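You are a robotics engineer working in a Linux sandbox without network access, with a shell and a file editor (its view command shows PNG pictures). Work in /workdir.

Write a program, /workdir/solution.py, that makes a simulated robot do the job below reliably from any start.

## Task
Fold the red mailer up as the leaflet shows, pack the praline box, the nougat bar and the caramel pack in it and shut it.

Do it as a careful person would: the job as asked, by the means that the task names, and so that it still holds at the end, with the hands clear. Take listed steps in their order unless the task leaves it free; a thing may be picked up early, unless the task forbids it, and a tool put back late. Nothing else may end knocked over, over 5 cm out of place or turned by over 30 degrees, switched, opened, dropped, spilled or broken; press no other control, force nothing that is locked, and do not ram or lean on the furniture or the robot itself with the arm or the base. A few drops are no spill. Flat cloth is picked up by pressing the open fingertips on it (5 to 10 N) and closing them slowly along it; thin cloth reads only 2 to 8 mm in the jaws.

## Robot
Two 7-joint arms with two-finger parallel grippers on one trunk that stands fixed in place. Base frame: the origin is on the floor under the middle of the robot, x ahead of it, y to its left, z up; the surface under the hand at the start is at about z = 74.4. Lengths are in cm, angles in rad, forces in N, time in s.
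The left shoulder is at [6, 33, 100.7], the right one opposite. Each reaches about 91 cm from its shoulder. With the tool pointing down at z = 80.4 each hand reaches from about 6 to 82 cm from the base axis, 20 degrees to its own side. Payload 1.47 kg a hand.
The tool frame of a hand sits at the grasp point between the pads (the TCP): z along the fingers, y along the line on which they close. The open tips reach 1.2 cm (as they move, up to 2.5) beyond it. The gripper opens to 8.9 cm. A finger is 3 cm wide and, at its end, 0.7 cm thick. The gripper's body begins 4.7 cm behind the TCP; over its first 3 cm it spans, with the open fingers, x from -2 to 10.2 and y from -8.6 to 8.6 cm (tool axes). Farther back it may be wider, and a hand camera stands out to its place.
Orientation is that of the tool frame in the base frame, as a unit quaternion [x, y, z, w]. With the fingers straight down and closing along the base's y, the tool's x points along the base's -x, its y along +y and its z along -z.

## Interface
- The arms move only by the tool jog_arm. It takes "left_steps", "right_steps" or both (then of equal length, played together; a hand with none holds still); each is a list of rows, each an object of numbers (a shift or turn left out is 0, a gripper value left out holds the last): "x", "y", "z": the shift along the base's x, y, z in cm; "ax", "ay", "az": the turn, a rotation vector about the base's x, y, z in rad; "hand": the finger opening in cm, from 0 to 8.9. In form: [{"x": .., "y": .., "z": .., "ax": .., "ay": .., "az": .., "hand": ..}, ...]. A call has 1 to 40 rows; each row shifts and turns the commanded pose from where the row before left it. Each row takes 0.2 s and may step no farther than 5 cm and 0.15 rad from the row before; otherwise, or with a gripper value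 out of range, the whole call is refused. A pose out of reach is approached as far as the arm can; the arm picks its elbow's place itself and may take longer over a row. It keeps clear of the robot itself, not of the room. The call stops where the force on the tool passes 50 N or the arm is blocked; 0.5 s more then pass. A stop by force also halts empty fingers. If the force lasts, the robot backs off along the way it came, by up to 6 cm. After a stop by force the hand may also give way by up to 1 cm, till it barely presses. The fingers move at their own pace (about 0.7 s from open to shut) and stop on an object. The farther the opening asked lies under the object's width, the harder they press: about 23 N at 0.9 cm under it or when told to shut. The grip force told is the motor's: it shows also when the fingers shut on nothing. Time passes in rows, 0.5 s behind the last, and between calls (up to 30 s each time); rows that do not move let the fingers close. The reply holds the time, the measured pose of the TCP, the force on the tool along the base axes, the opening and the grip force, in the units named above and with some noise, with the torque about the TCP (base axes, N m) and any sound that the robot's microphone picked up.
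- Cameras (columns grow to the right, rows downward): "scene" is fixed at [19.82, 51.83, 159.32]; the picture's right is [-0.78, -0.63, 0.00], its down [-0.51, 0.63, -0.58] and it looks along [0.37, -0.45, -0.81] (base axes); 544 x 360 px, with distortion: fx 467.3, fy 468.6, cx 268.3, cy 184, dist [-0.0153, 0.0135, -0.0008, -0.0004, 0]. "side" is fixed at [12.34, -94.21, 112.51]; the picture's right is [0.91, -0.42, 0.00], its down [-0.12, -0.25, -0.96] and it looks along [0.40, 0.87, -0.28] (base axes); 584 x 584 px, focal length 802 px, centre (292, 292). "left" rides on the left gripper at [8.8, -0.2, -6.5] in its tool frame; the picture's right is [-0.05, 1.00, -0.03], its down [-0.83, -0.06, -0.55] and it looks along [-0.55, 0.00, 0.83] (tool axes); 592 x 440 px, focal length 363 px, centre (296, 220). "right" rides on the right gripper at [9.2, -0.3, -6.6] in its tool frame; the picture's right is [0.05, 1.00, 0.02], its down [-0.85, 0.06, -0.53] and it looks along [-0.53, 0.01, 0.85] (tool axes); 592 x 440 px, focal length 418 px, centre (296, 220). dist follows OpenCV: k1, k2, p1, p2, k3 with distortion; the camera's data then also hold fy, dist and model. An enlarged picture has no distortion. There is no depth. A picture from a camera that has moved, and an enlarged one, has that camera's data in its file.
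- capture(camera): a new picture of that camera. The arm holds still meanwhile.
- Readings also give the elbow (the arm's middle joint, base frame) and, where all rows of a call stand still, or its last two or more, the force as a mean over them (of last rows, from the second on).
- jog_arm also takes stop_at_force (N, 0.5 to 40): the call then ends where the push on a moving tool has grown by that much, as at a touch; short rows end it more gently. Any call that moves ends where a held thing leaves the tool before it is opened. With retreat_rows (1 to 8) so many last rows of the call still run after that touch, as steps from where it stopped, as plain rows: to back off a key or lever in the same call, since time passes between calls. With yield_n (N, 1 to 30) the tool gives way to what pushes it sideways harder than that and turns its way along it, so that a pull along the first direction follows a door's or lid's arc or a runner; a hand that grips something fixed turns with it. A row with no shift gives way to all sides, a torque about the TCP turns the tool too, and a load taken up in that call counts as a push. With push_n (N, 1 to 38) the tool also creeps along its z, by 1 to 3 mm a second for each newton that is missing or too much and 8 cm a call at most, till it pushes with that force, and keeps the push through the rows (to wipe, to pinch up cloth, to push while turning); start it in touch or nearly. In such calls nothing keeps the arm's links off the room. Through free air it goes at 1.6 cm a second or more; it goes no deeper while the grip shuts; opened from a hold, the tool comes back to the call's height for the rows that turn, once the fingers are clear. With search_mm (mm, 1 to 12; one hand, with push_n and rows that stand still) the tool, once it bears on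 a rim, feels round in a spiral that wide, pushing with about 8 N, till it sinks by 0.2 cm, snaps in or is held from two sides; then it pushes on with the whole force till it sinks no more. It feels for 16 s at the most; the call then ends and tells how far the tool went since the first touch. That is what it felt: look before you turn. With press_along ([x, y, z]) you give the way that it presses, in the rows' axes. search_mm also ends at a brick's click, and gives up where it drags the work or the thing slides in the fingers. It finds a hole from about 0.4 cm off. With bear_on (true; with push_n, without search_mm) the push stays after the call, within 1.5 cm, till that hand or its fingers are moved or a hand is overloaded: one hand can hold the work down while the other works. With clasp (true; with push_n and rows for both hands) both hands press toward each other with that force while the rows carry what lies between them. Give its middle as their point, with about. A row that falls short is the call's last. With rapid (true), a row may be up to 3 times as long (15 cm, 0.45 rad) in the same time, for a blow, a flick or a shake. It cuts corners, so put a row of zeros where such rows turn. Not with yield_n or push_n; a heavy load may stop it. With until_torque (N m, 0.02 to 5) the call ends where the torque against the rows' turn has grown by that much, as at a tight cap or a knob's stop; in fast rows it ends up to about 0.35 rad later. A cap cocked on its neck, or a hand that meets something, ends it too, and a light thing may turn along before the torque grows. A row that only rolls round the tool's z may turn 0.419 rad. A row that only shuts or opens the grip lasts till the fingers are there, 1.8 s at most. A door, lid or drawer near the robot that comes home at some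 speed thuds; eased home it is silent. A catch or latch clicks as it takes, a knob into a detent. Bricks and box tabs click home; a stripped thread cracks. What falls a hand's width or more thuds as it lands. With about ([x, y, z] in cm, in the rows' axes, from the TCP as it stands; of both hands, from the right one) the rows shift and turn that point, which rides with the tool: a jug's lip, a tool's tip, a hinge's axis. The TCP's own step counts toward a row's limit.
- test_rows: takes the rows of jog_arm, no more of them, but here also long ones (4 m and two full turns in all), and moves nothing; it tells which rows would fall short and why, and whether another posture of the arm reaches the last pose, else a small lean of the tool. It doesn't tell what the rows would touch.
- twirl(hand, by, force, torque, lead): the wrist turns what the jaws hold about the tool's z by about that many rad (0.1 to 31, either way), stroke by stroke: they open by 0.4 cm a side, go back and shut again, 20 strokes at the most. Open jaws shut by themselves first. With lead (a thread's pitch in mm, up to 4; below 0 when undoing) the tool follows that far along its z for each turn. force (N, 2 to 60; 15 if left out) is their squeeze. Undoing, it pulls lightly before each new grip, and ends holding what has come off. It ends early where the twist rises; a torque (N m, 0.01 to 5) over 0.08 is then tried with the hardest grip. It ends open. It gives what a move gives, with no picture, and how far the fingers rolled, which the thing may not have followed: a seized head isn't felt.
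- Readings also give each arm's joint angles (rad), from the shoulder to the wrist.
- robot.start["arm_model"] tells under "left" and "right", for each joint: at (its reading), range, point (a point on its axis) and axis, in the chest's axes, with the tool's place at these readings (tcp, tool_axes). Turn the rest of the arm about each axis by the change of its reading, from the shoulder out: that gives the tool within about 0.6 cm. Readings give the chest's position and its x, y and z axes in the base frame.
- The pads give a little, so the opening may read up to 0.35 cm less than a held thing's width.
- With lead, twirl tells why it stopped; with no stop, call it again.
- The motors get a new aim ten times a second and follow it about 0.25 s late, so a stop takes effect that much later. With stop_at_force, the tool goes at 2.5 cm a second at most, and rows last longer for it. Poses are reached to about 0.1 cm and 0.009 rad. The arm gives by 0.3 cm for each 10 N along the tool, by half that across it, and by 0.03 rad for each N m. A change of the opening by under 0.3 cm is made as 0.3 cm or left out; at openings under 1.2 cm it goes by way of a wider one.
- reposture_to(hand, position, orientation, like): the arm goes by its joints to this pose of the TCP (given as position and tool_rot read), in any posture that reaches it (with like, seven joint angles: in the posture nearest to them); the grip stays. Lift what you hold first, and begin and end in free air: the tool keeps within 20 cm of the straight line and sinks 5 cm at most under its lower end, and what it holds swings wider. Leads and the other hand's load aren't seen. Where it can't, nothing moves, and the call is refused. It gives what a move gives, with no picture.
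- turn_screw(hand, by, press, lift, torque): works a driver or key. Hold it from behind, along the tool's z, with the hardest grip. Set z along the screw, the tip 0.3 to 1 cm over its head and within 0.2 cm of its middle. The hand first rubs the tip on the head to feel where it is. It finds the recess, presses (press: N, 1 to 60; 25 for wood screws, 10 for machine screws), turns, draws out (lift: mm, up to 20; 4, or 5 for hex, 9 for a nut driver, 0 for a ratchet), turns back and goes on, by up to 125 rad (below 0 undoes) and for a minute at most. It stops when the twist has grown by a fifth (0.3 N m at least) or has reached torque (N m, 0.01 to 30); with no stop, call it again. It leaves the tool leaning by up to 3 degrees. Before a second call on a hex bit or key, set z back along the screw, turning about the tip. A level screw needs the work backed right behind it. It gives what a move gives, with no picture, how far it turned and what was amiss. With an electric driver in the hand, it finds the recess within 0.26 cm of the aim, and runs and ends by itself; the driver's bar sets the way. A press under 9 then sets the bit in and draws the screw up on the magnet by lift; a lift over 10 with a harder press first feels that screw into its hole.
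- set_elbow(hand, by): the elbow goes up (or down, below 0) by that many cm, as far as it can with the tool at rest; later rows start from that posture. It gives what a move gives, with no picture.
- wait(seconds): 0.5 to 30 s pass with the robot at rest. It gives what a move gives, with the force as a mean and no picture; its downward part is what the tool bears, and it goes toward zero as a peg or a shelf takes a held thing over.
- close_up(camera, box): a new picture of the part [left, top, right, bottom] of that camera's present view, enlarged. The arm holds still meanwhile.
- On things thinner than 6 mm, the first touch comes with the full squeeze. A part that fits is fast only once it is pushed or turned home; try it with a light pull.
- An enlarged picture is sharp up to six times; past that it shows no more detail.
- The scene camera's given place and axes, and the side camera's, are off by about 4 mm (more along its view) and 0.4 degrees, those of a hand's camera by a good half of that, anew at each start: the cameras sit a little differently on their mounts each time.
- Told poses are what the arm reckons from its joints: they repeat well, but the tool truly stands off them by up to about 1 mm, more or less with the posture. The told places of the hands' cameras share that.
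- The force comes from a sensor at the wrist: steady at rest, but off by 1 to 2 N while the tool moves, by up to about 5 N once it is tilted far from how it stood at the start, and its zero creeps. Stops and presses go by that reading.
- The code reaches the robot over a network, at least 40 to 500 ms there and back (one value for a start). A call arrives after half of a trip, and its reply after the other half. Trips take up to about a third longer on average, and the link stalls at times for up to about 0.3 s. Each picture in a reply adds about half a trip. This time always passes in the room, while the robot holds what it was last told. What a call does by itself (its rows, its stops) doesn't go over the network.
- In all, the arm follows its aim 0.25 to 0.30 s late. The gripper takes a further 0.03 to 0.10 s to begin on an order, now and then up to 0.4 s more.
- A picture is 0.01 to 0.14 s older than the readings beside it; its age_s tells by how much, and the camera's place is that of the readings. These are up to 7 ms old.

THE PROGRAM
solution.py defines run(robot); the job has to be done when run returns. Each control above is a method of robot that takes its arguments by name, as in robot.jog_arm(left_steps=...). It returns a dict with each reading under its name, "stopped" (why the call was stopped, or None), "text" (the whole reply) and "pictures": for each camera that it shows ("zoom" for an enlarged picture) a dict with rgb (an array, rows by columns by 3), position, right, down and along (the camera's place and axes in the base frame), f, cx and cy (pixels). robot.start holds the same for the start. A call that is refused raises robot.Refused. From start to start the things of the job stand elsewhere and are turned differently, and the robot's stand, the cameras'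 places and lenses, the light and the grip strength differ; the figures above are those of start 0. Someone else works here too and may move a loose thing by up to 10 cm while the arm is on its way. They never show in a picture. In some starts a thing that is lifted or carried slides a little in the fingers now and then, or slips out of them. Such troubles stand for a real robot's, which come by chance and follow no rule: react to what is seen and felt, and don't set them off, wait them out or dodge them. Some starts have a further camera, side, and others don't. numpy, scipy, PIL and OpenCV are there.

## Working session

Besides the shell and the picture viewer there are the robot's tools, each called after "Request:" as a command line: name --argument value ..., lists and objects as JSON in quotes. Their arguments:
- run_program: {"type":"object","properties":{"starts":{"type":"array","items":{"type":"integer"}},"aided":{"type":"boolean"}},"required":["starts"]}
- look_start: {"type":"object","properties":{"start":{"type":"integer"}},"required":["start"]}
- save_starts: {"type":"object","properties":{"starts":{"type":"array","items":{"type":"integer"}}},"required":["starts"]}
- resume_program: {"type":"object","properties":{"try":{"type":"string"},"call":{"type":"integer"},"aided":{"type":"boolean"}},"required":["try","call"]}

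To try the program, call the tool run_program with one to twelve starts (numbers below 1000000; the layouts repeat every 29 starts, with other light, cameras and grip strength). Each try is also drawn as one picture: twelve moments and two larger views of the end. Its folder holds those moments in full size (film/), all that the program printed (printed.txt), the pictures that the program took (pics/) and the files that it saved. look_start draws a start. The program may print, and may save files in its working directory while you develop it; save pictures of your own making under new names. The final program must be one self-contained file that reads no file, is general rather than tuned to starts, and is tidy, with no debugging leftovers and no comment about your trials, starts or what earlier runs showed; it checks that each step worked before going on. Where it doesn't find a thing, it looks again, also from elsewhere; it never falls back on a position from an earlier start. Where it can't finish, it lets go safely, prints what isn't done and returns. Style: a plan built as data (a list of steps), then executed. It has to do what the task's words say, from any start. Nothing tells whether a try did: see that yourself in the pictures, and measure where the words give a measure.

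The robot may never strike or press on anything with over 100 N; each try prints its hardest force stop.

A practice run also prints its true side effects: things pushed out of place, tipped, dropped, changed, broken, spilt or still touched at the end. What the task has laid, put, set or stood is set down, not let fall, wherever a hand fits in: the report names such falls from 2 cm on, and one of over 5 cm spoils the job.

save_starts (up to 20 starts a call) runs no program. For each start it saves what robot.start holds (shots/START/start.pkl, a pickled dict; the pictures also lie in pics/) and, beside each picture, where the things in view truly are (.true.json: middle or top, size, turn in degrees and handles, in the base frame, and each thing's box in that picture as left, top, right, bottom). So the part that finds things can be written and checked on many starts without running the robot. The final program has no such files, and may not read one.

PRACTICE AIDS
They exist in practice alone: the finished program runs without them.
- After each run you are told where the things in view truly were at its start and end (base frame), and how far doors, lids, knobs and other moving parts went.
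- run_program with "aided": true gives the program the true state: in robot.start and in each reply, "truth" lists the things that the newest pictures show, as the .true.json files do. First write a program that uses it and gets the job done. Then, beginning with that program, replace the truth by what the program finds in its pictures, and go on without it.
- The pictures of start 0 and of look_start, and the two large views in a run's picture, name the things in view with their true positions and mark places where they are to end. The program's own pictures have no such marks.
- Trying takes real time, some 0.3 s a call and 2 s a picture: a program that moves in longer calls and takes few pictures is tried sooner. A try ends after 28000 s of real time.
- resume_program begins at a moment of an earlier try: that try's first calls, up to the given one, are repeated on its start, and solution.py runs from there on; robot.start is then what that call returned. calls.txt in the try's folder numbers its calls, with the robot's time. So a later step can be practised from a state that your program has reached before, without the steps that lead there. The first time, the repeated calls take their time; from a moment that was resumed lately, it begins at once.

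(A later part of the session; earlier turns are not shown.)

```bash
cd /workdir; sed -n 370,720p dev/fold.py; cat dev/s; cat dev/l
```

```text
    job.move(h, stroke[-8:], 1.5)


def fold_ear(job, h, end):
    hold(job, -h, hold_base)
    sweep(job, h, ear_stroke(h, end))
    job.travel(h, standby(h) if end == BACK else standby(h, 5))
    require(not job.sees_card(h, grid((6.5, 7.1), (9.9, 10.9), 0, 0.1) * (end, h, 1)), "the ear still sticks out")


def fold_wing(job, h):
    hold(job, -h, hold_wall)
    sweep(job, h, wing_stroke(h))
    park(job, h)
    require(not job.sees_card(h, grid((6, 7), (11, 12.5), 14, 0.1) * (1, h, 1)), "the wing still sticks out")


# ---------------------------------------------------------------- side walls

def side_lift(h):
    fold = vec(0, 16.92 * h, CARD / 2)
    grasp = flap_grip(h, fold * V, 3.4, 0)

    def at(angle):
        point, axes, _ = swung(grasp, fold, h * U, 0.35 * angle)
        return point - fold + on_arc(vec(0, 9.3 * h, CARD / 2), h * V, 7.55 - min(angle, 70) / 65, angle), axes, 0

    return [at(t) for t in np.linspace(0, 88, 19)], [at(t) for t in np.linspace(88, 55, 6)]


def side_stroke(h):
    return flap_stroke(h, 16.92 * h * V, 6.73, sum(side_lift(h), [])[::3])


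def rolling_leeway(job, shift):
    frame = job.frame.moved(shift, 0, 0)
    strokes = [(LEFT, job.frame.poses_from(frame, roll_and_rock(LEFT))), *second_side_strokes(job, frame)]
    return min(job.posture(h, stroke, firm=True)[0] for h, stroke in strokes)


def raise_side(job, h, how):
    """Creases a side's folds, with the inner wall as the handle; a cramped arm then slides the box farther off."""
    lift, relax = side_lift(h)
    hold(job, -h, how)
    take_flap(job, h, 16.92 * h * V, 6.73, 7, lift + relax)
    job.move(h, lift, 1)
    st(job, '88', h)
    require(has_card(job, h), "the side wall slid out of the fingers")
    job.wait(10)
    job.move(h, relax, 1)
    st(job, '55', h)
    del job.holds[-h]
    job.rise(-h)
    if h == LEFT:
        shift = max(range(9), key=lambda shift: rolling_leeway(job, shift) - 0.01 * shift)
        st(job, 'way %.2f shift %d' % (rolling_leeway(job, shift), shift))
        job.move(h, [job.shifted(h, shift * U)], 0.7)
        job.frame = job.frame.moved(shift, 0, 0)
    let_go(job, h, 5)
    st(job, 'left', h)


def hold_ears(job, h):
    """Stands the fingertips on the top edges of a side's two ears and draws both long walls upright by them.

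    The first draw leaves the fingers near the ears' tips, so they take hold again farther back.
    """
    above = tips_at((0.3, 9.55 * h, 9), turn(W, 7 * h) @ facing(h * V, v=2 * h), 8.9)
    job.travel(h, above)
    for force, openings in ((6, (7.5, 6, 4.5)), (9, (7.8, 6.7))):
        job.move(h, [lifted(job.shifted(h), above[0][2] + 1), above], 1)
        require(job.touch(h, -3 * W, 4), "the ears are not under the fingers")
        job.push(h, job.shifted(h), force, 3, stay=True)
        for opening in openings:
            job.push(h, job.shifted(h, vec(-0.06, -0.06 * h, 0), opening), force, 3, stay=True)
            st(job, 'drawn %.2f' % (job.place(h)[2] - tip_reach(job.width(h))), h)
    require(job.place(h)[2] - tip_reach(job.width(h)) > 5.9, "the fingers slid off the ears")


def roll_stroke(h):
    """From beside the inner wall over the top with it, till it hangs down inside."""
    axes, out = facing(-U, u=-14), h * V
    fold = vec(1.6, 9.1 * h, 7.65)

    def at(t):
        point = fold + 4.8 * (cos(t) * W - sin(t) * out) + CARD / 2 * (cos(t) * out + sin(t) * W)
        point += np.interp(t, (70, 110, 180), (0.65, 0, -0.5)) * out
        return pad_at(point, axes, 6 if t < 90 else np.interp(t, (90, 115), (10.6, 9.5)) - point @ out, -out)

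    return [pad_at((1.6, 19.5 * h, 10.5), axes, 6, -out)] + [at(t) for t in np.linspace(30, 180, 26)]


def second_roll_stroke(h):
    """For a side that has sprung open again: the outer finger sets it upright before the roll is finished."""
    roll = roll_stroke(h)
    return [pad_at(on_arc(vec(1.6, 9.6 * h, 0), h * V, 6.4, t), roll[0][1], 8.9, h * V)
            for t in np.linspace(28, 88, 9)] + roll[13:]


def rocked(h, pose, angle):
    return swung(pose, vec(0, 8.94 * h, 4), h * U, angle)


def roll_and_rock(h):
    roll = roll_stroke(h)
    return roll[:1] + roll[1::5] + [rocked(h, roll[-1], 5), roll[-1]]


def rock(job, h, angle):
    _, across, up = job.shifted(h)[1][:, 2]
    turning = np.linspace(0, angle - bearing((-up, h * across)), 5)
    job.move(h, [rocked(h, job.shifted(h), t) for t in turning], resume=False)


def press_home(job, h):
    """Pinches the doubled wall, and presses and rocks it ever harder till its tabs click into their slots."""
    heard, upright = job.clicks, job.shifted(h)[1]
    job.grip(h, 1.0)
    job.push(h, job.shifted(h), 14, 10)
    for angle, force in ((0, 12), (5, 28), (6, 35), (8, 39), (0, 39), (7, 42), (0, 25), (5, 36)):
        if job.clicks == heard:
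            rock(job, h, angle)
            job.lean_in(h, force)
            st(job, 'press %d %.2f' % (angle, job.place(h)[2]), h)
    job.lean_in(h, 35)
    st(job, 'final', h)
    rock(job, h, 0)
    st(job, 'home %.2f %s' % (job.place(h)[2], np.round(job.joints(h), 1)), h)
    job.move(h, [(job.place(h) + up * W, upright, opening) for up, opening in ((0.1, 1), (1, 3))], 0.5)
    job.move(h, [job.shifted(h, 8 * W)])


def is_rolled(job, h):
    for hand in (h, -h):
        park(job, hand)
    job.raised.add(("side", h))
    if not job.look(h, 0.8):
        job.raised.remove(("side", h))
    return ("side", h) in job.raised


def roll_side(job, h, how):
    """Rolls the inner wall over the ears with one finger, the other backing the outer wall, and presses it home."""
    heard, again = job.clicks, ("inner wall", h) in job.raised
    if not (again and is_rolled(job, h)):
        locate(job, -h)
        job.holds[-h] = how
        how(job, -h)
        stroke = second_roll_stroke(h) if again else roll_stroke(h)
        job.travel(h, stroke[0], *roll_and_rock(h)[1:], firm=True)
        job.raised.add(("inner wall", h))
        job.move(h, stroke, 1)
        st(job, 'rolled', h)
        press_home(job, h)
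        require(is_rolled(job, h), "the side wall springs open again")
    if job.clicks == heard:
        hold_rim(job, h)
        job.lean_in(h, 38)
        st(job, 'seated', h)


# ---------------------------------------------------------------- packing

def closing_strokes(job, frame):
    """The strokes of packing and shutting that ask most of the arms, were the box to stand there."""
    strokes = [(RIGHT, sum(lid_strokes(RIGHT), [])), (RIGHT, [(3 * W, leaning(-U, 12), 0)]),
               (LEFT, [on_lid(LEFT, 35), on_lid(LEFT, 90)])]
    for h in NAME:
        strokes += [(h, wing_stroke(h)), (h, [side_grip(h)])]
    return [(h, job.frame.poses_from(frame, stroke)) for h, stroke in strokes]


def place_box(job, h):
    """Slides the box by a side wall, within the patch that the blank lay on, if the arms need that for the rest."""
    locate(job, -h)
    places = itertools.starmap(job.frame.moved, itertools.product((0, -3, -6, 3), (0, -4, -8), (0, -10, -20, 10)))
    goal = job.easiest(sorted(places, key=job.frame.distance), partial(closing_strokes, job), 0.2)
    if job.frame.distance(goal) > 0:
        grasp = job.frame.poses_from(goal, [side_grip(h)])[0]
        hold_wall(job, h, grasp)
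        job.move(h, [(*grasp[:2], 0)], 0.7)
        job.frame = goal
        st(job, 'moved', h)
        let_go(job, h, 3)
        require(locate(job, -h) < 2, "the box did not come along")


def look_for(job, h, sweet, spot, height, slack):
    """Looks down on the spot, from higher up where the hand would else be too near the standing lid."""
    hover(job, h, spot, height if abs(spot[1]) > 19 else max(height, 40))
    view = job.view(h)
    return spot_sweet(view, job.frame, sweet, slack, 0.6) or spot_sweet(view, job.frame, sweet, slack, 1.1)


def find_sweet(job, h, sweet):
    """Looks the table over, then measures the sweet from close above; other spots get round any glare."""
    for spot in ((0, -32), (12, -20), (-12, -40), (12, -44), (-10, -18), (6, -4)):
        if rough := look_for(job, h, sweet, job.frame.from_base(WORKPLACE.to_base((*spot, 0))), 55, 1):
            inward = heading(bearing(job.shoulder(h) - rough[0]))
            for aside in (0 * U, 9 * inward, 9 * np.cross(W, inward), -9 * np.cross(W, inward)):
                if top := look_for(job, h, sweet, rough[0] + aside, 30, 0.35):
                    st(job, 'item %s %.0f %.2f %.2f' % (job.frame.to_base(top[0])[:2], bearing(top[1]) + job.frame.yaw, *top[2:]))
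                    return top
    raise Trouble("it is not to be seen")


def carry_stroke(middle, axis, width, along, goal, way):
    """From the grasp low over the table, turning clear of the box, then over the rim and down to the goal."""
    turning, lean, longer, sign = way
    axes = leaning(sign * axis, lean)
    grasp = tips_at(middle + (0.5 + 1.25 * abs(sin(lean))) * W, axes, width)[0]
    angle = (bearing(along) - bearing(sign * axis) + 180) % 360 - 180
    angle -= longer * 360 * np.sign(angle)
    clear = vec(grasp[0] if turning is None else turning, np.clip(grasp[1], -40, -29), 6.5)
    place = goal + turn(W, angle) @ (grasp - middle)
    return ([(point, axes, None) for point in (grasp, vec(*grasp[:2], 6.5))]
            + [(clear, turn(W, t) @ axes, None) for t in np.linspace(0, angle, 4)]
            + [(point, leaning(along, lean), None) for point in
               (vec(place[0], -23, 6.5), vec(place[0], -19, 11.5), vec(*place[:2], 11.5), place)])


def set_down(job, h, pose, width):
    job.descend(h, (pose[0] + 0.9 * W, *pose[1:]))
    job.carrying = False
    require(job.touch(h, -(pose[0][2] - 0.5) * W, 2), "it does not come to rest")
    st(job, 'laid %.2f' % (job.place(h)[2] - pose[0][2]), h)
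    job.grip(h, width + 0.7)
    job.move(h, [job.shifted(h, 9 * W)], 1.5)


def packed_at(job, h, sweet, goal):
    """Where the sweet lies in the box, taking it to lie crosswise, or None if it does not show there."""
    locate(job, h)
    view, layer = job.view(h), grid((-5, 4), (-6, 8.5), goal[2] + SWEET_HEIGHT, 0.2)
    top = layer[job.covered(view, wrapping_at_box(view, sweet), layer)]
    st(job, 'packed %d' % len(top))
    if len(top) < 450:
        return None
    return np.median(top[:, 0]), h * (np.percentile(h * top[:, 1], 2) + sweet.length / 2)


def pack(job, sweet, along, goal, leans):
    """Lays a sweet on the pile in the box, lengthwise along the given way; if it sits badly, it is put back."""
    h = RIGHT
    park(job, -h)
    if packed_at(job, h, sweet, goal):
        return
    middle, axis, length, width = find_sweet(job, h, sweet)
    axis = axis * np.sign(axis @ middle)
    stroke = partial(carry_stroke, middle, axis, width, along, goal)
    signs = [sign for sign in (1, -1) if sign > 0 or np.any(np.abs(middle - 11 * axis)[:2] > (11, 18))]
    way = job.easiest(itertools.product((None, 8, 18), leans, (0, 1), signs), lambda way: [(h, stroke(way))])
    pick, *carry, put = stroke(way)
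    job.travel(h, (*pick[:2], width + 1.8), *carry, put, force=6)
    held = job.grip(h, width - 0.7)
    st(job, 'picked', h)
    require(abs(held - width) < 0.5, "it is not between the fingers")
    job.carrying = True
    job.move(h, carry)
    under = job.frame.to_base(goal + carry[-1][0] - put[0])
    slid = slippage(job.view(h), sweet, length, under, job.frame.axes @ along)
    st(job, 'slid %.2f' % slid, h)
    known = job.frame
    if job.look(-h) and job.frame.distance(known) < 0.6:
        job.frame = known
    shift = -slid * along * (abs(slid) > 0.3)
    job.move(h, [(carry[-1][0] + shift, *put[1:])])
    if abs(slid) > 1.6 or job.move(h, [(put[0] + shift + 1.2 * W, *put[1:])], 0.5, stop_at_force=5):
        job.move(h, carry[::-1])
        set_down(job, h, pick, width)
        raise Trouble("it does not go into the box")
    set_down(job, h, (put[0] + shift, *put[1:]), width)
    require(packed_at(job, h, sweet, goal), "it is not in the box")


def tidy_pile(job, h, sweet, goal):
    """Draws the top sweet back with a fingertip if it has got into the way of a wing."""
    for _ in range(3):
        u, v = packed_at(job, h, sweet, goal) or goal[:2]
        st(job, 'pile %.1f %.1f' % (u, v))
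        if abs(v) < 2:
            return
        park(job, -h)
        job.travel(h, tips_at((u, np.clip(v, -2, 2), RIM), facing(-U, u=-10), 0))
        require(job.touch(h, -4 * W, 1.5), "the top sweet is not under the finger")
        job.move(h, [job.shifted(h, vec(0, back, -0.15)) for back in (0, 0, -v)], 0.4, stop_at_force=12)
        st(job, 'on top %s' % job.place(h), h)
    raise Trouble("the top sweet stays in the way of a wing")


# ---------------------------------------------------------------- the lid

def hook(h, u, w, lean=-8, v=2.8):
    """The shut fingers with the corner of their tips that faces the lid at this place."""
    axes = facing(U, lean, np.interp(w, (9, 20), (10, 35)) * h)
    return tips_at(vec(u, v * h, w) - 1.4 * axes[:, 0], axes, 0)


def lid_strokes(h):
    """Laying the lid down, close to the holding hand; then bending the tuck and lifting it over the front rim."""
    arc = [on_arc(LID_CREASE + vec(2.8, 0, 0.6), U, *at)[::2] for at in np.linspace((15.5, 85), (16.3, 140), 7)]
    lay = [(*at, -8, -4) for at in ((11, 26), (11, 22.7), *arc, (-6.5, 15.7))] + [(-8.2, 9.3, -8, 0)]
    bend = ((-9.5, 5.6, -8, 0), (-9.5, 1.3, -4, 0), (-8, 1.4, 0, 0), (-6.9, 2.4, 0, 0), (-6.8, 5, 4, 1.4),
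            (-6.6, 8, 7), (-4.7, 8, 6))
    return [hook(h, *at) for at in lay], [hook(h, *at) for at in bend]


def on_lid(h, angle):
    return tips_at(on_arc(LID_CREASE, U, 7, 90 + angle) + vec(0.7, 4.5 * h, 0.65), facing(h * V, v=25 * h), 0)


def shut_lid(job, h):
    """One hand guides the tuck in behind the front wall, like a shoehorn, while the other presses the lid down."""
    def press(first, last):
        arc = [on_lid(-h, t) for t in np.linspace(first, last, 6)]
        require(not job.move(-h, arc, 0.5, stop_at_force=15), "the lid sticks")
        st(job, 'pressed to %d' % last, -h, h)

    hold(job, -h, hold_beside_lid)
    lay, bend = lid_strokes(h)
    job.travel(h, *lay, *bend)
    require(not job.move(h, lay, 1.5, stop_at_force=7), "a wing catches on the rim")
    st(job, 'down', h, -h)
    job.push(-h, swung(job.shifted(-h), vec(0, -9.45 * h, RIM), -h * U, 14), 9, stay=True)
    job.bear_down(-h, 30)
    st(job, 'firm', h, -h)
    require(job.force(-h)[2] > 20, "the box slid out from under the holding hand")
    require(not job.move(h, bend, 0.3, stop_at_force=25), "the tuck does not bend")
    st(job, 'bent %s' % job.place(h), h, -h)
    require(job.touch(h, -1.5 * W), "the front wall is not under the finger")
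    job.bear_down(h, 15)
    st(job, 'horn %s' % job.place(h), h)
    del job.holds[-h]
    job.travel(-h, on_lid(-h, 35), on_lid(-h, 90))
    press(35, 50)
    job.push(h, swung(job.shifted(h), vec(-5.9, 0, RIM), V, -10), 15, stay=True)
    st(job, 'tilted', h, -h)
    press(50, 69)
    job.move(h, [job.shifted(h, vec(0, 0, 1.2)), job.shifted(h, vec(-3, 0, 3))], 0.5)
    park(job, h)
    press(69, 86)
    job.touch(-h, -1.3 * W, 7)
    st(job, 'home %.2f' % (job.place(-h)[2] - on_lid(-h, 90)[0][2]), -h)
    job.wait(10)
    park(job, -h)
    for hand in NAME:
        require(job.look(hand, 0.8), "the tuck is not inside")
    require(not job.sees_card(h, grid((-5, -1), (10.2, 10.8), RIM, 0.2) * (1, -h, 1)), "the lid gapes")
#!/usr/bin/env python3
import sys,glob,re,os
n=sys.argv[1] if len(sys.argv)>1 else sorted(os.listdir('/workdir/runs'))[-1][:3]
for d in sorted(glob.glob('/workdir/runs/%s*'%n)):
    t=open(d+'/log.txt').read(); f=lambda p:' '.join(re.findall(p,t))
    rolls=[(re.findall(r'  press \d+',r),'click' in r) for r in re.findall(r'== roll.*?(?=\n==|\Z)',t,re.S)]
    looks=sorted(re.findall(r'look \w+ (\S+)',t))
    print(d.split('_')[1],'found',f(r'found (\S+ dz \S+)'),'drags',t.count('dragged'),'takes',t.count('taken'),'looks',*looks[:3],'card',f(r'card (\S+)'),'moved'*('  moved' in t),'rolls',*['%d%s'%(len(a),'c'*c) for a,c in rolls],'slid',f(r'slid (\S+)'),'packed',f(r'packed (\d\d+)'),'pile',f(r'pile \S+ (\S+)'),'bent',f(r'bent .*? r F\[ *(\S+)'),'home',f(r'home (-?0\S+)'))
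    step=''
    for l in t.split('\n'):
        if l[:2]=='==': step=l
        if 'TROUBLE' in l or 'Error' in l: print('   ',step,l[:230])
#!/bin/bash
cd /workdir; n=${1:-$(ls runs | tail -1 | cut -c1-3)}; for d in runs/${n}*; do echo "#### $d"; grep -v -E "row [23] .left hand.: LEFT.. ..l..|row [23] .right hand.: LEFT.. ..r..|way 0.30 |  (bite|level|top|taken|drawn|look|item) " $d/log.txt | sed -E 's/\[ ?-?0\.[0-2]? +-?0\.[0-2]? +0\.[12]\] -?[01]\/0//' | cut -c1-150; done
```

```bash
cd /workdir; dev/mk; python3 -c "import ast;ast.parse(open('solution.py').read())"; tail -5 solution.py; df -h . | tail -1; ls runs | tail -5
```

```text
def exact(keys):
    global ang
    def ang(a):
        T={''.join(w[0] for w in n.split()[2:]).upper():t['now'] for n,t in _T(a).items() if 'now' in t and 'mailer' in n}
        return ' '.join('%s=%.1f'%(n,T[n]) for n in keys.split() if n in T)
/dev/vda        252G  6.2G   75G   8% /
085_start66
086_start66
087_start66
088_start61
089_start61
```

Request:
run_program --starts '[66,68,87,89,90,92,93,95,97,98,99,101]' --aided true

```text
start 66: the program ran to its end; ended at 1049 s after 502 calls; force stops 0; side effects: none; picture: runs/090_start66/film.png
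truly, at the start (base frame, cm): red mailer middle [51.7, 10.4, 74.6], turned -93.0 degrees; praline box middle [38.9, -9.1, 75.2], turned -106.0 degrees; red mailer inside top [52.1, 10.4, 74.7], turned -93.0 degrees; nougat bar middle [50.5, -26.7, 75.2], turned -151.0 degrees; caramel pack middle [65.0, -13.4, 75.3], turned 83.0 degrees; red mailer right inner wall middle [50.7, -9.9, 74.6], turned to 0.0 degrees (shut 90.0, open 0.0); red mailer front wall middle [42.3, 10.8, 74.6], turned to 0.0 degrees (shut 90.0, open 0.0); red mailer right wall top middle [50.9, -6.2, 74.6], turned to 0.0 degrees (shut 90.0, open 0.0); red mailer left front ear middle [43.0, 22.4, 74.6], turned to -0.0 degrees (shut 90.0, open 0.0); red mailer right front ear middle [41.9, -0.8, 74.6], turned to -0.0 degrees (shut 90.0, open 0.0); red mailer right outer wall middle [51.1, -2.4, 74.6], turned to -0.0 degrees (shut 90.0, open 0.0); red mailer left outer wall middle [52.2, 23.2, 74.6], turned to -0.0 degrees (shut 90.0, open 0.0); red mailer left wall top middle [52.4, 27.0, 74.6], turned to 0.0 degrees (shut 90.0, open 0.0); blue t-shirt middle [59.5, -53.4, 76.6], its own corners (two of the hem, then the upper outer ends) [[54.4, -55.7, 74.7], [59.9, -52.8, 74.6], [62.7, -59.5, 74.5], [55.1, -41.8, 74.6]], the middle of its top edge [64.0, -49.9, 74.6], 22% lying open; red mailer right back ear middle [60.3, -1.7, 74.6], turned to 0.0 degrees (shut 90.0, open 0.0); red mailer back wall middle [61.0, 10.0, 74.6], turned to -0.0 degrees (shut 90.0, open 0.0)
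truly, at the end (base frame, cm): red mailer middle [53.2, 9.8, 74.6], turned -89.0 degrees; praline box middle [53.4, 9.4, 75.5], turned -180.0 degrees; red mailer inside top [53.6, 9.8, 74.7], turned -89.0 degrees; nougat bar middle [51.9, 9.4, 77.1], turned 90.0 degrees; caramel pack middle [51.9, 9.8, 78.8], turned 90.0 degrees; red mailer left wall top middle [53.0, 18.8, 81.5], turned to 91.2 degrees (shut 90.0, open 0.0); red mailer right wall top middle [53.4, 0.8, 81.5], turned to 91.6 degrees (shut 90.0, open 0.0); red mailer left outer wall middle [53.0, 19.2, 78.0], turned to 89.6 degrees (shut 90.0, open 0.0); red mailer left lid wing middle [53.2, 17.5, 78.7], turned to 101.0 degrees (shut 90.0, open 0.0); red mailer left front ear middle [49.7, 18.8, 77.9], turned to 89.5 degrees (shut 90.0, open 0.0); red mailer left inner wall middle [53.0, 18.5, 78.0], turned to 88.2 degrees (shut 90.0, open 0.0); red mailer right outer wall middle [53.4, 0.5, 78.0], turned to 89.6 degrees (shut 90.0, open 0.0); red mailer right front ear middle [50.1, 0.8, 77.9], turned to 89.5 degrees (shut 90.0, open 0.0); red mailer right lid wing middle [53.5, 2.1, 78.7], turned to 100.0 degrees (shut 90.0, open 0.0); red mailer right inner wall middle [53.4, 1.2, 78.0], turned to 87.8 degrees (shut 90.0, open 0.0); red mailer left back ear middle [56.2, 18.9, 77.8], turned to 89.5 degrees (shut 90.0, open 0.0)
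truly, parts that move: red mailer right inner wall turns from 90 (shut) to 0 (open) degrees: 0 at the start, 0 to 129.7 on the way, 87.8 at the end; red mailer front wall turns from 90 (shut) to 0 (open) degrees: 0 at the start, 0 to 132.9 on the way, 89.4 at the end; red mailer right wall top turns from 90 (shut) to 0 (open) degrees: 0 at the start, -0.7 to 93.1 on the way, 91.6 at the end; red mailer left front ear turns from 90 (shut) to 0 (open) degrees: -0 at the start, -1.9 to 157.6 on the way, 89.5 at the end; red mailer right front ear turns from 90 (shut) to 0 (open) degrees: -0 at the start, -0 to 157 on the way, 89.5 at the end; red mailer right outer wall turns from 90 (shut) to 0 (open) degrees: -0 at the start, -5.3 to 90.5 on the way, 89.6 at the end; red mailer left outer wall turns from 90 (shut) to 0 (open) degrees: -0 at the start, -0 to 90.5 on the way, 89.6 at the end; red mailer left wall top turns from 90 (shut) to 0 (open) degrees: 0 at the start, -0.5 to 93.9 on the way, 91.2 at the end
The mailer is folded, packed and shut.

start 68: the program ran to its end; ended at 1156 s after 559 calls; force stops 0; side effects: none; picture: runs/090_start68/film.png
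truly, at the start (base frame, cm): red mailer middle [37.6, 21.8, 73.4], turned -87.0 degrees; praline box middle [36.0, -10.8, 74.1], turned -85.0 degrees; red mailer inside top [38.0, 21.8, 73.5], turned -87.0 degrees; nougat bar middle [60.9, 0.9, 74.0], turned 125.0 degrees; caramel pack middle [45.7, -7.6, 74.1], turned 80.0 degrees; red mailer right inner wall middle [38.6, 1.5, 73.4], turned to 0.0 degrees (shut 90.0, open 0.0); red mailer right wall top middle [38.4, 5.2, 73.4], turned to 0.0 degrees (shut 90.0, open 0.0); red mailer right outer wall middle [38.2, 9.0, 73.4], turned to -0.0 degrees (shut 90.0, open 0.0); red mailer right back ear middle [47.4, 10.6, 73.4], turned to 0.0 degrees (shut 90.0, open 0.0); red mailer left outer wall middle [37.0, 34.6, 73.4], turned to -0.0 degrees (shut 90.0, open 0.0); red mailer back wall middle [47.0, 22.2, 73.4], turned to -0.0 degrees (shut 90.0, open 0.0); red mailer front wall middle [28.3, 21.3, 73.4], turned to 0.0 degrees (shut 90.0, open 0.0); red mailer left back ear middle [46.3, 33.8, 73.4], turned to 0.0 degrees (shut 90.0, open 0.0); red mailer left wall top middle [36.8, 38.3, 73.4], turned to 0.0 degrees (shut 90.0, open 0.0); red mailer left front ear middle [27.8, 33.0, 73.4], turned to -0.0 degrees (shut 90.0, open 0.0); red mailer right lid wing middle [56.7, 11.9, 73.4], turned to 0.0 degrees (shut 90.0, open 0.0)
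truly, at the end (base frame, cm): red mailer middle [44.3, 21.7, 73.4], turned -76.0 degrees; caramel pack middle [42.4, 21.0, 77.6], turned 102.0 degrees; red mailer left wall top middle [42.1, 30.5, 80.3], turned to 91.6 degrees (shut 90.0, open 0.0); red mailer right wall top middle [46.5, 13.0, 80.3], turned to 88.4 degrees (shut 90.0, open 0.0); red mailer left outer wall middle [42.0, 30.8, 76.9], turned to 89.6 degrees (shut 90.0, open 0.0); red mailer left lid wing middle [42.6, 29.2, 77.5], turned to 101.5 degrees (shut 90.0, open 0.0); red mailer right outer wall middle [46.6, 12.7, 76.9], turned to 89.6 degrees (shut 90.0, open 0.0); red mailer left inner wall middle [42.2, 30.1, 76.9], turned to 87.8 degrees (shut 90.0, open 0.0); red mailer right lid wing middle [46.3, 14.2, 77.5], turned to 99.4 degrees (shut 90.0, open 0.0); red mailer right inner wall middle [46.4, 13.4, 76.9], turned to 91.0 degrees (shut 90.0, open 0.0); red mailer lid middle [44.4, 21.7, 80.0], turned to 91.5 degrees (shut 90.0, open 0.0); gingerbread roof plank middle [30.9, 56.8, 73.6], turned -6.0 degrees; gingerbread roof plank middle [38.5, 58.9, 73.6], turned 4.0 degrees; gingerbread roof plank middle [45.9, 57.0, 73.6], turned -14.0 degrees; red mailer front wall middle [38.5, 20.3, 76.8], turned to 89.4 degrees (shut 90.0, open 0.0); red mailer tuck flap middle [38.8, 20.4, 76.7], turned to 88.1 degrees (shut 90.0, open 0.0)
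truly, parts that move: red mailer right inner wall turns from 90 (shut) to 0 (open) degrees: 0 at the start, 0 to 131 on the way, 91 at the end; red mailer right wall top turns from 90 (shut) to 0 (open) degrees: 0 at the start, -1.5 to 91 on the way, 88.4 at the end; red mailer right outer wall turns from 90 (shut) to 0 (open) degrees: -0 at the start, -4.4 to 90.5 on the way, 89.6 at the end; red mailer right back ear turns from 90 (shut) to 0 (open) degrees: 0 at the start, -3.9 to 154.2 on the way, 89.5 at the end; red mailer left outer wall turns from 90 (shut) to 0 (open) degrees: -0 at the start, -0 to 90.7 on the way, 89.6 at the end; red mailer back wall turns from 90 (shut) to 0 (open) degrees: -0 at the start, -0.1 to 132.2 on the way, 90.8 at the end; red mailer front wall turns from 90 (shut) to 0 (open) degrees: 0 at the start, 0 to 132.7 on the way, 89.4 at the end; red mailer left back ear turns from 90 (shut) to 0 (open) degrees: 0 at the start, 0 to 157.1 on the way, 89.5 at the end
Could not shut the lid: the tuck is not inside
The mailer is folded, packed and shut.

start 87: the program ran to its end; ended at 1289 s after 508 calls; force stops 0; side effects: none; picture: runs/090_start87/film.png
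truly, at the start (base frame, cm): red mailer middle [42.8, 3.3, 74.5], turned -87.0 degrees; praline box middle [51.5, -40.5, 75.2], turned -27.0 degrees; red mailer inside top [43.2, 3.3, 74.7], turned -87.0 degrees; nougat bar middle [48.7, -27.8, 75.1], turned -26.0 degrees; caramel pack middle [35.9, -27.1, 75.2], turned 119.0 degrees; red mailer front wall middle [33.5, 2.8, 74.5], turned to 0.0 degrees (shut 90.0, open 0.0); red mailer right front ear middle [34.2, -8.8, 74.5], turned to -0.0 degrees (shut 90.0, open 0.0); red mailer right outer wall middle [43.5, -9.5, 74.5], turned to -0.0 degrees (shut 90.0, open 0.0); red mailer back wall middle [52.1, 3.8, 74.5], turned to -0.0 degrees (shut 90.0, open 0.0); red mailer left front ear middle [32.9, 14.4, 74.5], turned to -0.0 degrees (shut 90.0, open 0.0); red mailer left outer wall middle [42.1, 16.1, 74.5], turned to -0.0 degrees (shut 90.0, open 0.0); red mailer right wall top middle [43.7, -13.3, 74.5], turned to 0.0 degrees (shut 90.0, open 0.0); red mailer right back ear middle [52.6, -7.8, 74.5], turned to 0.0 degrees (shut 90.0, open 0.0); red mailer left wall top middle [41.9, 19.9, 74.5], turned to 0.0 degrees (shut 90.0, open 0.0); red mailer left back ear middle [51.4, 15.4, 74.5], turned to 0.0 degrees (shut 90.0, open 0.0); blue t-shirt middle [54.1, -65.3, 76.6], its own corners (two of the hem, then the upper outer ends) [[49.0, -67.4, 74.7], [54.6, -64.7, 74.5], [57.2, -71.6, 74.5], [50.2, -53.6, 74.5]], the middle of its top edge [58.8, -61.9, 74.6], 22% lying open
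truly, at the end (base frame, cm): red mailer middle [44.3, 2.9, 74.5], turned -81.0 degrees; praline box middle [44.5, 2.7, 75.5], turned -171.0 degrees; red mailer inside top [44.7, 3.0, 74.7], turned -81.0 degrees; nougat bar middle [43.4, 2.5, 77.1], turned -81.0 degrees; caramel pack middle [43.1, 2.8, 78.6], turned 99.0 degrees; red mailer left wall top middle [43.0, 11.8, 81.4], turned to 90.6 degrees (shut 90.0, open 0.0); red mailer right wall top middle [45.7, -6.0, 81.4], turned to 90.0 degrees (shut 90.0, open 0.0); red mailer left outer wall middle [42.9, 12.2, 78.0], turned to 89.6 degrees (shut 90.0, open 0.0); red mailer left lid wing middle [43.3, 10.6, 78.7], turned to 100.7 degrees (shut 90.0, open 0.0); red mailer left inner wall middle [43.0, 11.5, 78.0], turned to 88.8 degrees (shut 90.0, open 0.0); red mailer left front ear middle [39.7, 11.3, 77.9], turned to 89.5 degrees (shut 90.0, open 0.0); red mailer right outer wall middle [45.7, -6.3, 78.0], turned to 89.6 degrees (shut 90.0, open 0.0); red mailer right front ear middle [42.4, -6.5, 77.9], turned to 89.5 degrees (shut 90.0, open 0.0); red mailer right lid wing middle [45.6, -4.7, 78.7], turned to 100.8 degrees (shut 90.0, open 0.0); red mailer left back ear middle [46.1, 12.3, 77.8], turned to 89.5 degrees (shut 90.0, open 0.0); red mailer right inner wall middle [45.6, -5.6, 78.0], turned to 89.4 degrees (shut 90.0, open 0.0)
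truly, parts that move: red mailer front wall turns from 90 (shut) to 0 (open) degrees: 0 at the start, 0 to 132.6 on the way, 89.5 at the end; red mailer right front ear turns from 90 (shut) to 0 (open) degrees: -0 at the start, -0 to 155.7 on the way, 89.5 at the end; red mailer right outer wall turns from 90 (shut) to 0 (open) degrees: -0 at the start, -5.1 to 90.5 on the way, 89.6 at the end; red mailer back wall turns from 90 (shut) to 0 (open) degrees: -0 at the start, -0 to 132 on the way, 90.8 at the end; red mailer left front ear turns from 90 (shut) to 0 (open) degrees: -0 at the start, -1.9 to 156.8 on the way, 89.5 at the end; red mailer left outer wall turns from 90 (shut) to 0 (open) degrees: -0 at the start, -0 to 90.5 on the way, 89.6 at the end; red mailer right wall top turns from 90 (shut) to 0 (open) degrees: 0 at the start, -1.8 to 92.3 on the way, 90 at the end; red mailer right back ear turns from 90 (shut) to 0 (open) degrees: 0 at the start, -4.4 to 153.4 on the way, 89.5 at the end
The mailer is folded, packed and shut.

start 89: the program ran to its end; ended at 1177 s after 516 calls; force stops 0; side effects: none; picture: runs/090_start89/film.png
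truly, at the start (base frame, cm): red mailer middle [40.9, 18.4, 74.5], turned -90.0 degrees; praline box middle [37.1, -18.7, 75.1], turned 132.0 degrees; red mailer inside top [41.3, 18.4, 74.6], turned -90.0 degrees; nougat bar middle [48.2, -23.3, 75.1], turned -150.0 degrees; caramel pack middle [63.7, -15.8, 75.1], turned 79.0 degrees; red mailer back wall middle [50.2, 18.4, 74.5], turned to -0.0 degrees (shut 90.0, open 0.0); red mailer right back ear middle [50.1, 6.7, 74.5], turned to 0.0 degrees (shut 90.0, open 0.0); red mailer right outer wall middle [40.8, 5.6, 74.5], turned to -0.0 degrees (shut 90.0, open 0.0); red mailer lid middle [59.4, 18.3, 74.5], turned to -0.0 degrees (shut 90.0, open 0.0); red mailer left back ear middle [50.1, 30.0, 74.5], turned to 0.0 degrees (shut 90.0, open 0.0); red mailer front wall middle [31.5, 18.4, 74.5], turned to 0.0 degrees (shut 90.0, open 0.0); red mailer left outer wall middle [40.9, 31.2, 74.5], turned to -0.0 degrees (shut 90.0, open 0.0); red mailer right wall top middle [40.8, 1.8, 74.5], turned to 0.0 degrees (shut 90.0, open 0.0); red mailer right lid wing middle [59.4, 7.6, 74.5], turned to 0.0 degrees (shut 90.0, open 0.0); red mailer right front ear middle [31.6, 6.8, 74.5], turned to -0.0 degrees (shut 90.0, open 0.0); red mailer left lid wing middle [59.5, 29.1, 74.5], turned to 0.0 degrees (shut 90.0, open 0.0)
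truly, at the end (base frame, cm): red mailer middle [42.6, 18.4, 74.5], turned -86.0 degrees; praline box middle [42.7, 18.1, 75.4], turned -176.0 degrees; red mailer inside top [43.0, 18.5, 74.6], turned -86.0 degrees; nougat bar middle [41.4, 18.2, 77.0], turned -86.0 degrees; caramel pack middle [41.4, 18.2, 78.6], turned 94.0 degrees; red mailer left wall top middle [42.0, 27.4, 81.4], turned to 92.7 degrees (shut 90.0, open 0.0); red mailer right wall top middle [43.2, 9.4, 81.4], turned to 90.5 degrees (shut 90.0, open 0.0); red mailer left outer wall middle [42.0, 27.8, 78.0], turned to 89.6 degrees (shut 90.0, open 0.0); red mailer left lid wing middle [42.2, 26.1, 78.6], turned to 100.7 degrees (shut 90.0, open 0.0); red mailer right outer wall middle [43.2, 9.1, 78.0], turned to 89.6 degrees (shut 90.0, open 0.0); red mailer left front ear middle [38.7, 27.2, 77.8], turned to 89.5 degrees (shut 90.0, open 0.0); red mailer left inner wall middle [42.0, 27.0, 78.0], turned to 86.8 degrees (shut 90.0, open 0.0); red mailer right front ear middle [39.9, 9.2, 77.8], turned to 89.5 degrees (shut 90.0, open 0.0); red mailer right lid wing middle [43.3, 10.7, 78.6], turned to 99.8 degrees (shut 90.0, open 0.0); red mailer right inner wall middle [43.2, 9.8, 78.0], turned to 88.9 degrees (shut 90.0, open 0.0); red mailer left back ear middle [45.2, 27.6, 77.8], turned to 89.5 degrees (shut 90.0, open 0.0)
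truly, parts that move: red mailer back wall turns from 90 (shut) to 0 (open) degrees: -0 at the start, -0.1 to 132.3 on the way, 90.8 at the end; red mailer right back ear turns from 90 (shut) to 0 (open) degrees: 0 at the start, -3.6 to 152 on the way, 89.5 at the end; red mailer right outer wall turns from 90 (shut) to 0 (open) degrees: -0 at the start, -6.2 to 90.5 on the way, 89.6 at the end; red mailer lid turns from 90 (shut) to 0 (open) degrees: -0 at the start, -9.6 to 91.5 on the way, 91.5 at the end; red mailer left back ear turns from 90 (shut) to 0 (open) degrees: 0 at the start, 0 to 154.7 on the way, 89.5 at the end; red mailer front wall turns from 90 (shut) to 0 (open) degrees: 0 at the start, 0 to 132.8 on the way, 89.4 at the end; red mailer left outer wall turns from 90 (shut) to 0 (open) degrees: -0 at the start, -0 to 90.4 on the way, 89.6 at the end; red mailer right wall top turns from 90 (shut) to 0 (open) degrees: 0 at the start, -2.9 to 92.5 on the way, 90.5 at the end
The mailer is folded, packed and shut.

start 90: the program ran to its end; ended at 1065 s after 507 calls; force stops 0; side effects: none; picture: runs/090_start90/film.png
truly, at the start (base frame, cm): red mailer middle [49.6, 13.0, 73.8], turned -78.0 degrees; praline box middle [60.7, -12.6, 74.5], turned -121.0 degrees; red mailer inside top [50.0, 13.0, 74.0], turned -78.0 degrees; nougat bar middle [59.7, -27.4, 74.5], turned 31.0 degrees; caramel pack middle [37.2, -17.5, 74.4], turned 102.0 degrees; red mailer front wall middle [40.5, 11.0, 73.8], turned to 0.0 degrees (shut 90.0, open 0.0); red mailer left front ear middle [38.1, 22.3, 73.8], turned to -0.0 degrees (shut 90.0, open 0.0); red mailer left outer wall middle [46.9, 25.5, 73.8], turned to -0.0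 degrees (shut 90.0, open 0.0); red mailer left wall top middle [46.0, 29.2, 73.8], turned to -0.0 degrees (shut 90.0, open 0.0); red mailer back wall middle [58.8, 15.0, 73.8], turned to -0.0 degrees (shut 90.0, open 0.0); red mailer right front ear middle [43.1, -0.4, 73.8], turned to -0.0 degrees (shut 90.0, open 0.0); red mailer left back ear middle [56.1, 26.3, 73.8], turned to 0.0 degrees (shut 90.0, open 0.0); red mailer left inner wall middle [45.2, 32.8, 73.8], turned to -0.0 degrees (shut 90.0, open 0.0); red mailer right outer wall middle [52.4, 0.5, 73.8], turned to -0.0 degrees (shut 90.0, open 0.0); red mailer right inner wall middle [54.0, -6.9, 73.8], turned to 0.0 degrees (shut 90.0, open 0.0); red mailer right wall top middle [53.2, -3.2, 73.8], turned to 0.0 degrees (shut 90.0, open 0.0)
truly, at the end (base frame, cm): red mailer middle [51.7, 12.9, 73.8], turned -76.0 degrees; praline box middle [52.6, 12.9, 74.8], turned 13.0 degrees; red mailer inside top [52.1, 13.0, 74.0], turned -76.0 degrees; nougat bar middle [50.6, 12.6, 76.5], turned 102.0 degrees; caramel pack middle [50.6, 12.7, 78.1], turned 102.0 degrees; red mailer left wall top middle [49.6, 21.7, 80.7], turned to 89.0 degrees (shut 90.0, open 0.0); red mailer right wall top middle [53.8, 4.2, 80.7], turned to 89.3 degrees (shut 90.0, open 0.0); red mailer left outer wall middle [49.5, 22.0, 77.3], turned to 89.6 degrees (shut 90.0, open 0.0); red mailer left lid wing middle [50.0, 20.4, 78.0], turned to 102.2 degrees (shut 90.0, open 0.0); red mailer right outer wall middle [53.9, 3.9, 77.3], turned to 89.6 degrees (shut 90.0, open 0.0); red mailer left inner wall middle [49.6, 21.3, 77.3], turned to 90.4 degrees (shut 90.0, open 0.0); red mailer left front ear middle [46.4, 20.9,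 77.2], turned to 89.5 degrees (shut 90.0, open 0.0); red mailer right front ear middle [50.6, 3.4, 77.2], turned to 89.5 degrees (shut 90.0, open 0.0); red mailer right lid wing middle [53.7, 5.5, 78.0], turned to 100.2 degrees (shut 90.0, open 0.0); red mailer right inner wall middle [53.7, 4.5, 77.3], turned to 90.1 degrees (shut 90.0, open 0.0); red mailer left back ear middle [52.7, 22.5, 77.1], turned to 89.5 degrees (shut 90.0, open 0.0)
truly, parts that move: red mailer front wall turns from 90 (shut) to 0 (open) degrees: 0 at the start, 0 to 132.9 on the way, 89.4 at the end; red mailer left front ear turns from 90 (shut) to 0 (open) degrees: -0 at the start, -1.5 to 157.1 on the way, 89.5 at the end; red mailer left outer wall turns from 90 (shut) to 0 (open) degrees: -0 at the start, -0 to 90.6 on the way, 89.6 at the end; red mailer left wall top turns from 90 (shut) to 0 (open) degrees: -0 at the start, -2.3 to 90.9 on the way, 89 at the end; red mailer back wall turns from 90 (shut) to 0 (open) degrees: -0 at the start, -0.1 to 132.3 on the way, 90.8 at the end; red mailer right front ear turns from 90 (shut) to 0 (open) degrees: -0 at the start, -0 to 157.5 on the way, 89.5 at the end; red mailer left back ear turns from 90 (shut) to 0 (open) degrees: 0 at the start, 0 to 155.8 on the way, 89.5 at the end; red mailer left inner wall turns from 90 (shut) to 0 (open) degrees: -0 at the start, -0 to 132.3 on the way, 90.4 at the end
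The mailer is folded, packed and shut.

start 92: the program ran to its end; ended at 1405 s after 591 calls; force stops 0; side effects: none; picture: runs/090_start92/film.png
truly, at the start (base frame, cm): red mailer middle [44.7, 23.1, 73.3], turned -105.0 degrees; praline box middle [59.1, -11.1, 74.0], turned -81.0 degrees; red mailer inside top [45.1, 23.0, 73.4], turned -105.0 degrees; nougat bar middle [67.8, -13.1, 73.9], turned -107.0 degrees; caramel pack middle [41.7, -13.4, 73.9], turned -79.0 degrees; red mailer right inner wall middle [39.5, 3.5, 73.3], turned to 0.0 degrees (shut 90.0, open 0.0); red mailer right outer wall middle [41.5, 10.7, 73.3], turned to -0.0 degrees (shut 90.0, open 0.0); red mailer front wall middle [35.7, 25.5, 73.3], turned to 0.0 degrees (shut 90.0, open 0.0); red mailer right front ear middle [32.8, 14.2, 73.3], turned to -0.0 degrees (shut 90.0, open 0.0); red mailer right wall top middle [40.5, 7.1, 73.3], turned to 0.0 degrees (shut 90.0, open 0.0); red mailer back wall middle [53.8, 20.7, 73.3], turned to -0.0 degrees (shut 90.0, open 0.0); red mailer right back ear middle [50.7, 9.5, 73.3], turned to 0.0 degrees (shut 90.0, open 0.0); red mailer left outer wall middle [48.0, 35.5, 73.3], turned to -0.0 degrees (shut 90.0, open 0.0); red mailer left front ear middle [38.8, 36.7, 73.3], turned to -0.0 degrees (shut 90.0, open 0.0); red mailer left back ear middle [56.6, 32.0, 73.3], turned to 0.0 degrees (shut 90.0, open 0.0); red mailer lid middle [62.7, 18.4, 73.3], turned to -0.0 degrees (shut 90.0, open 0.0)
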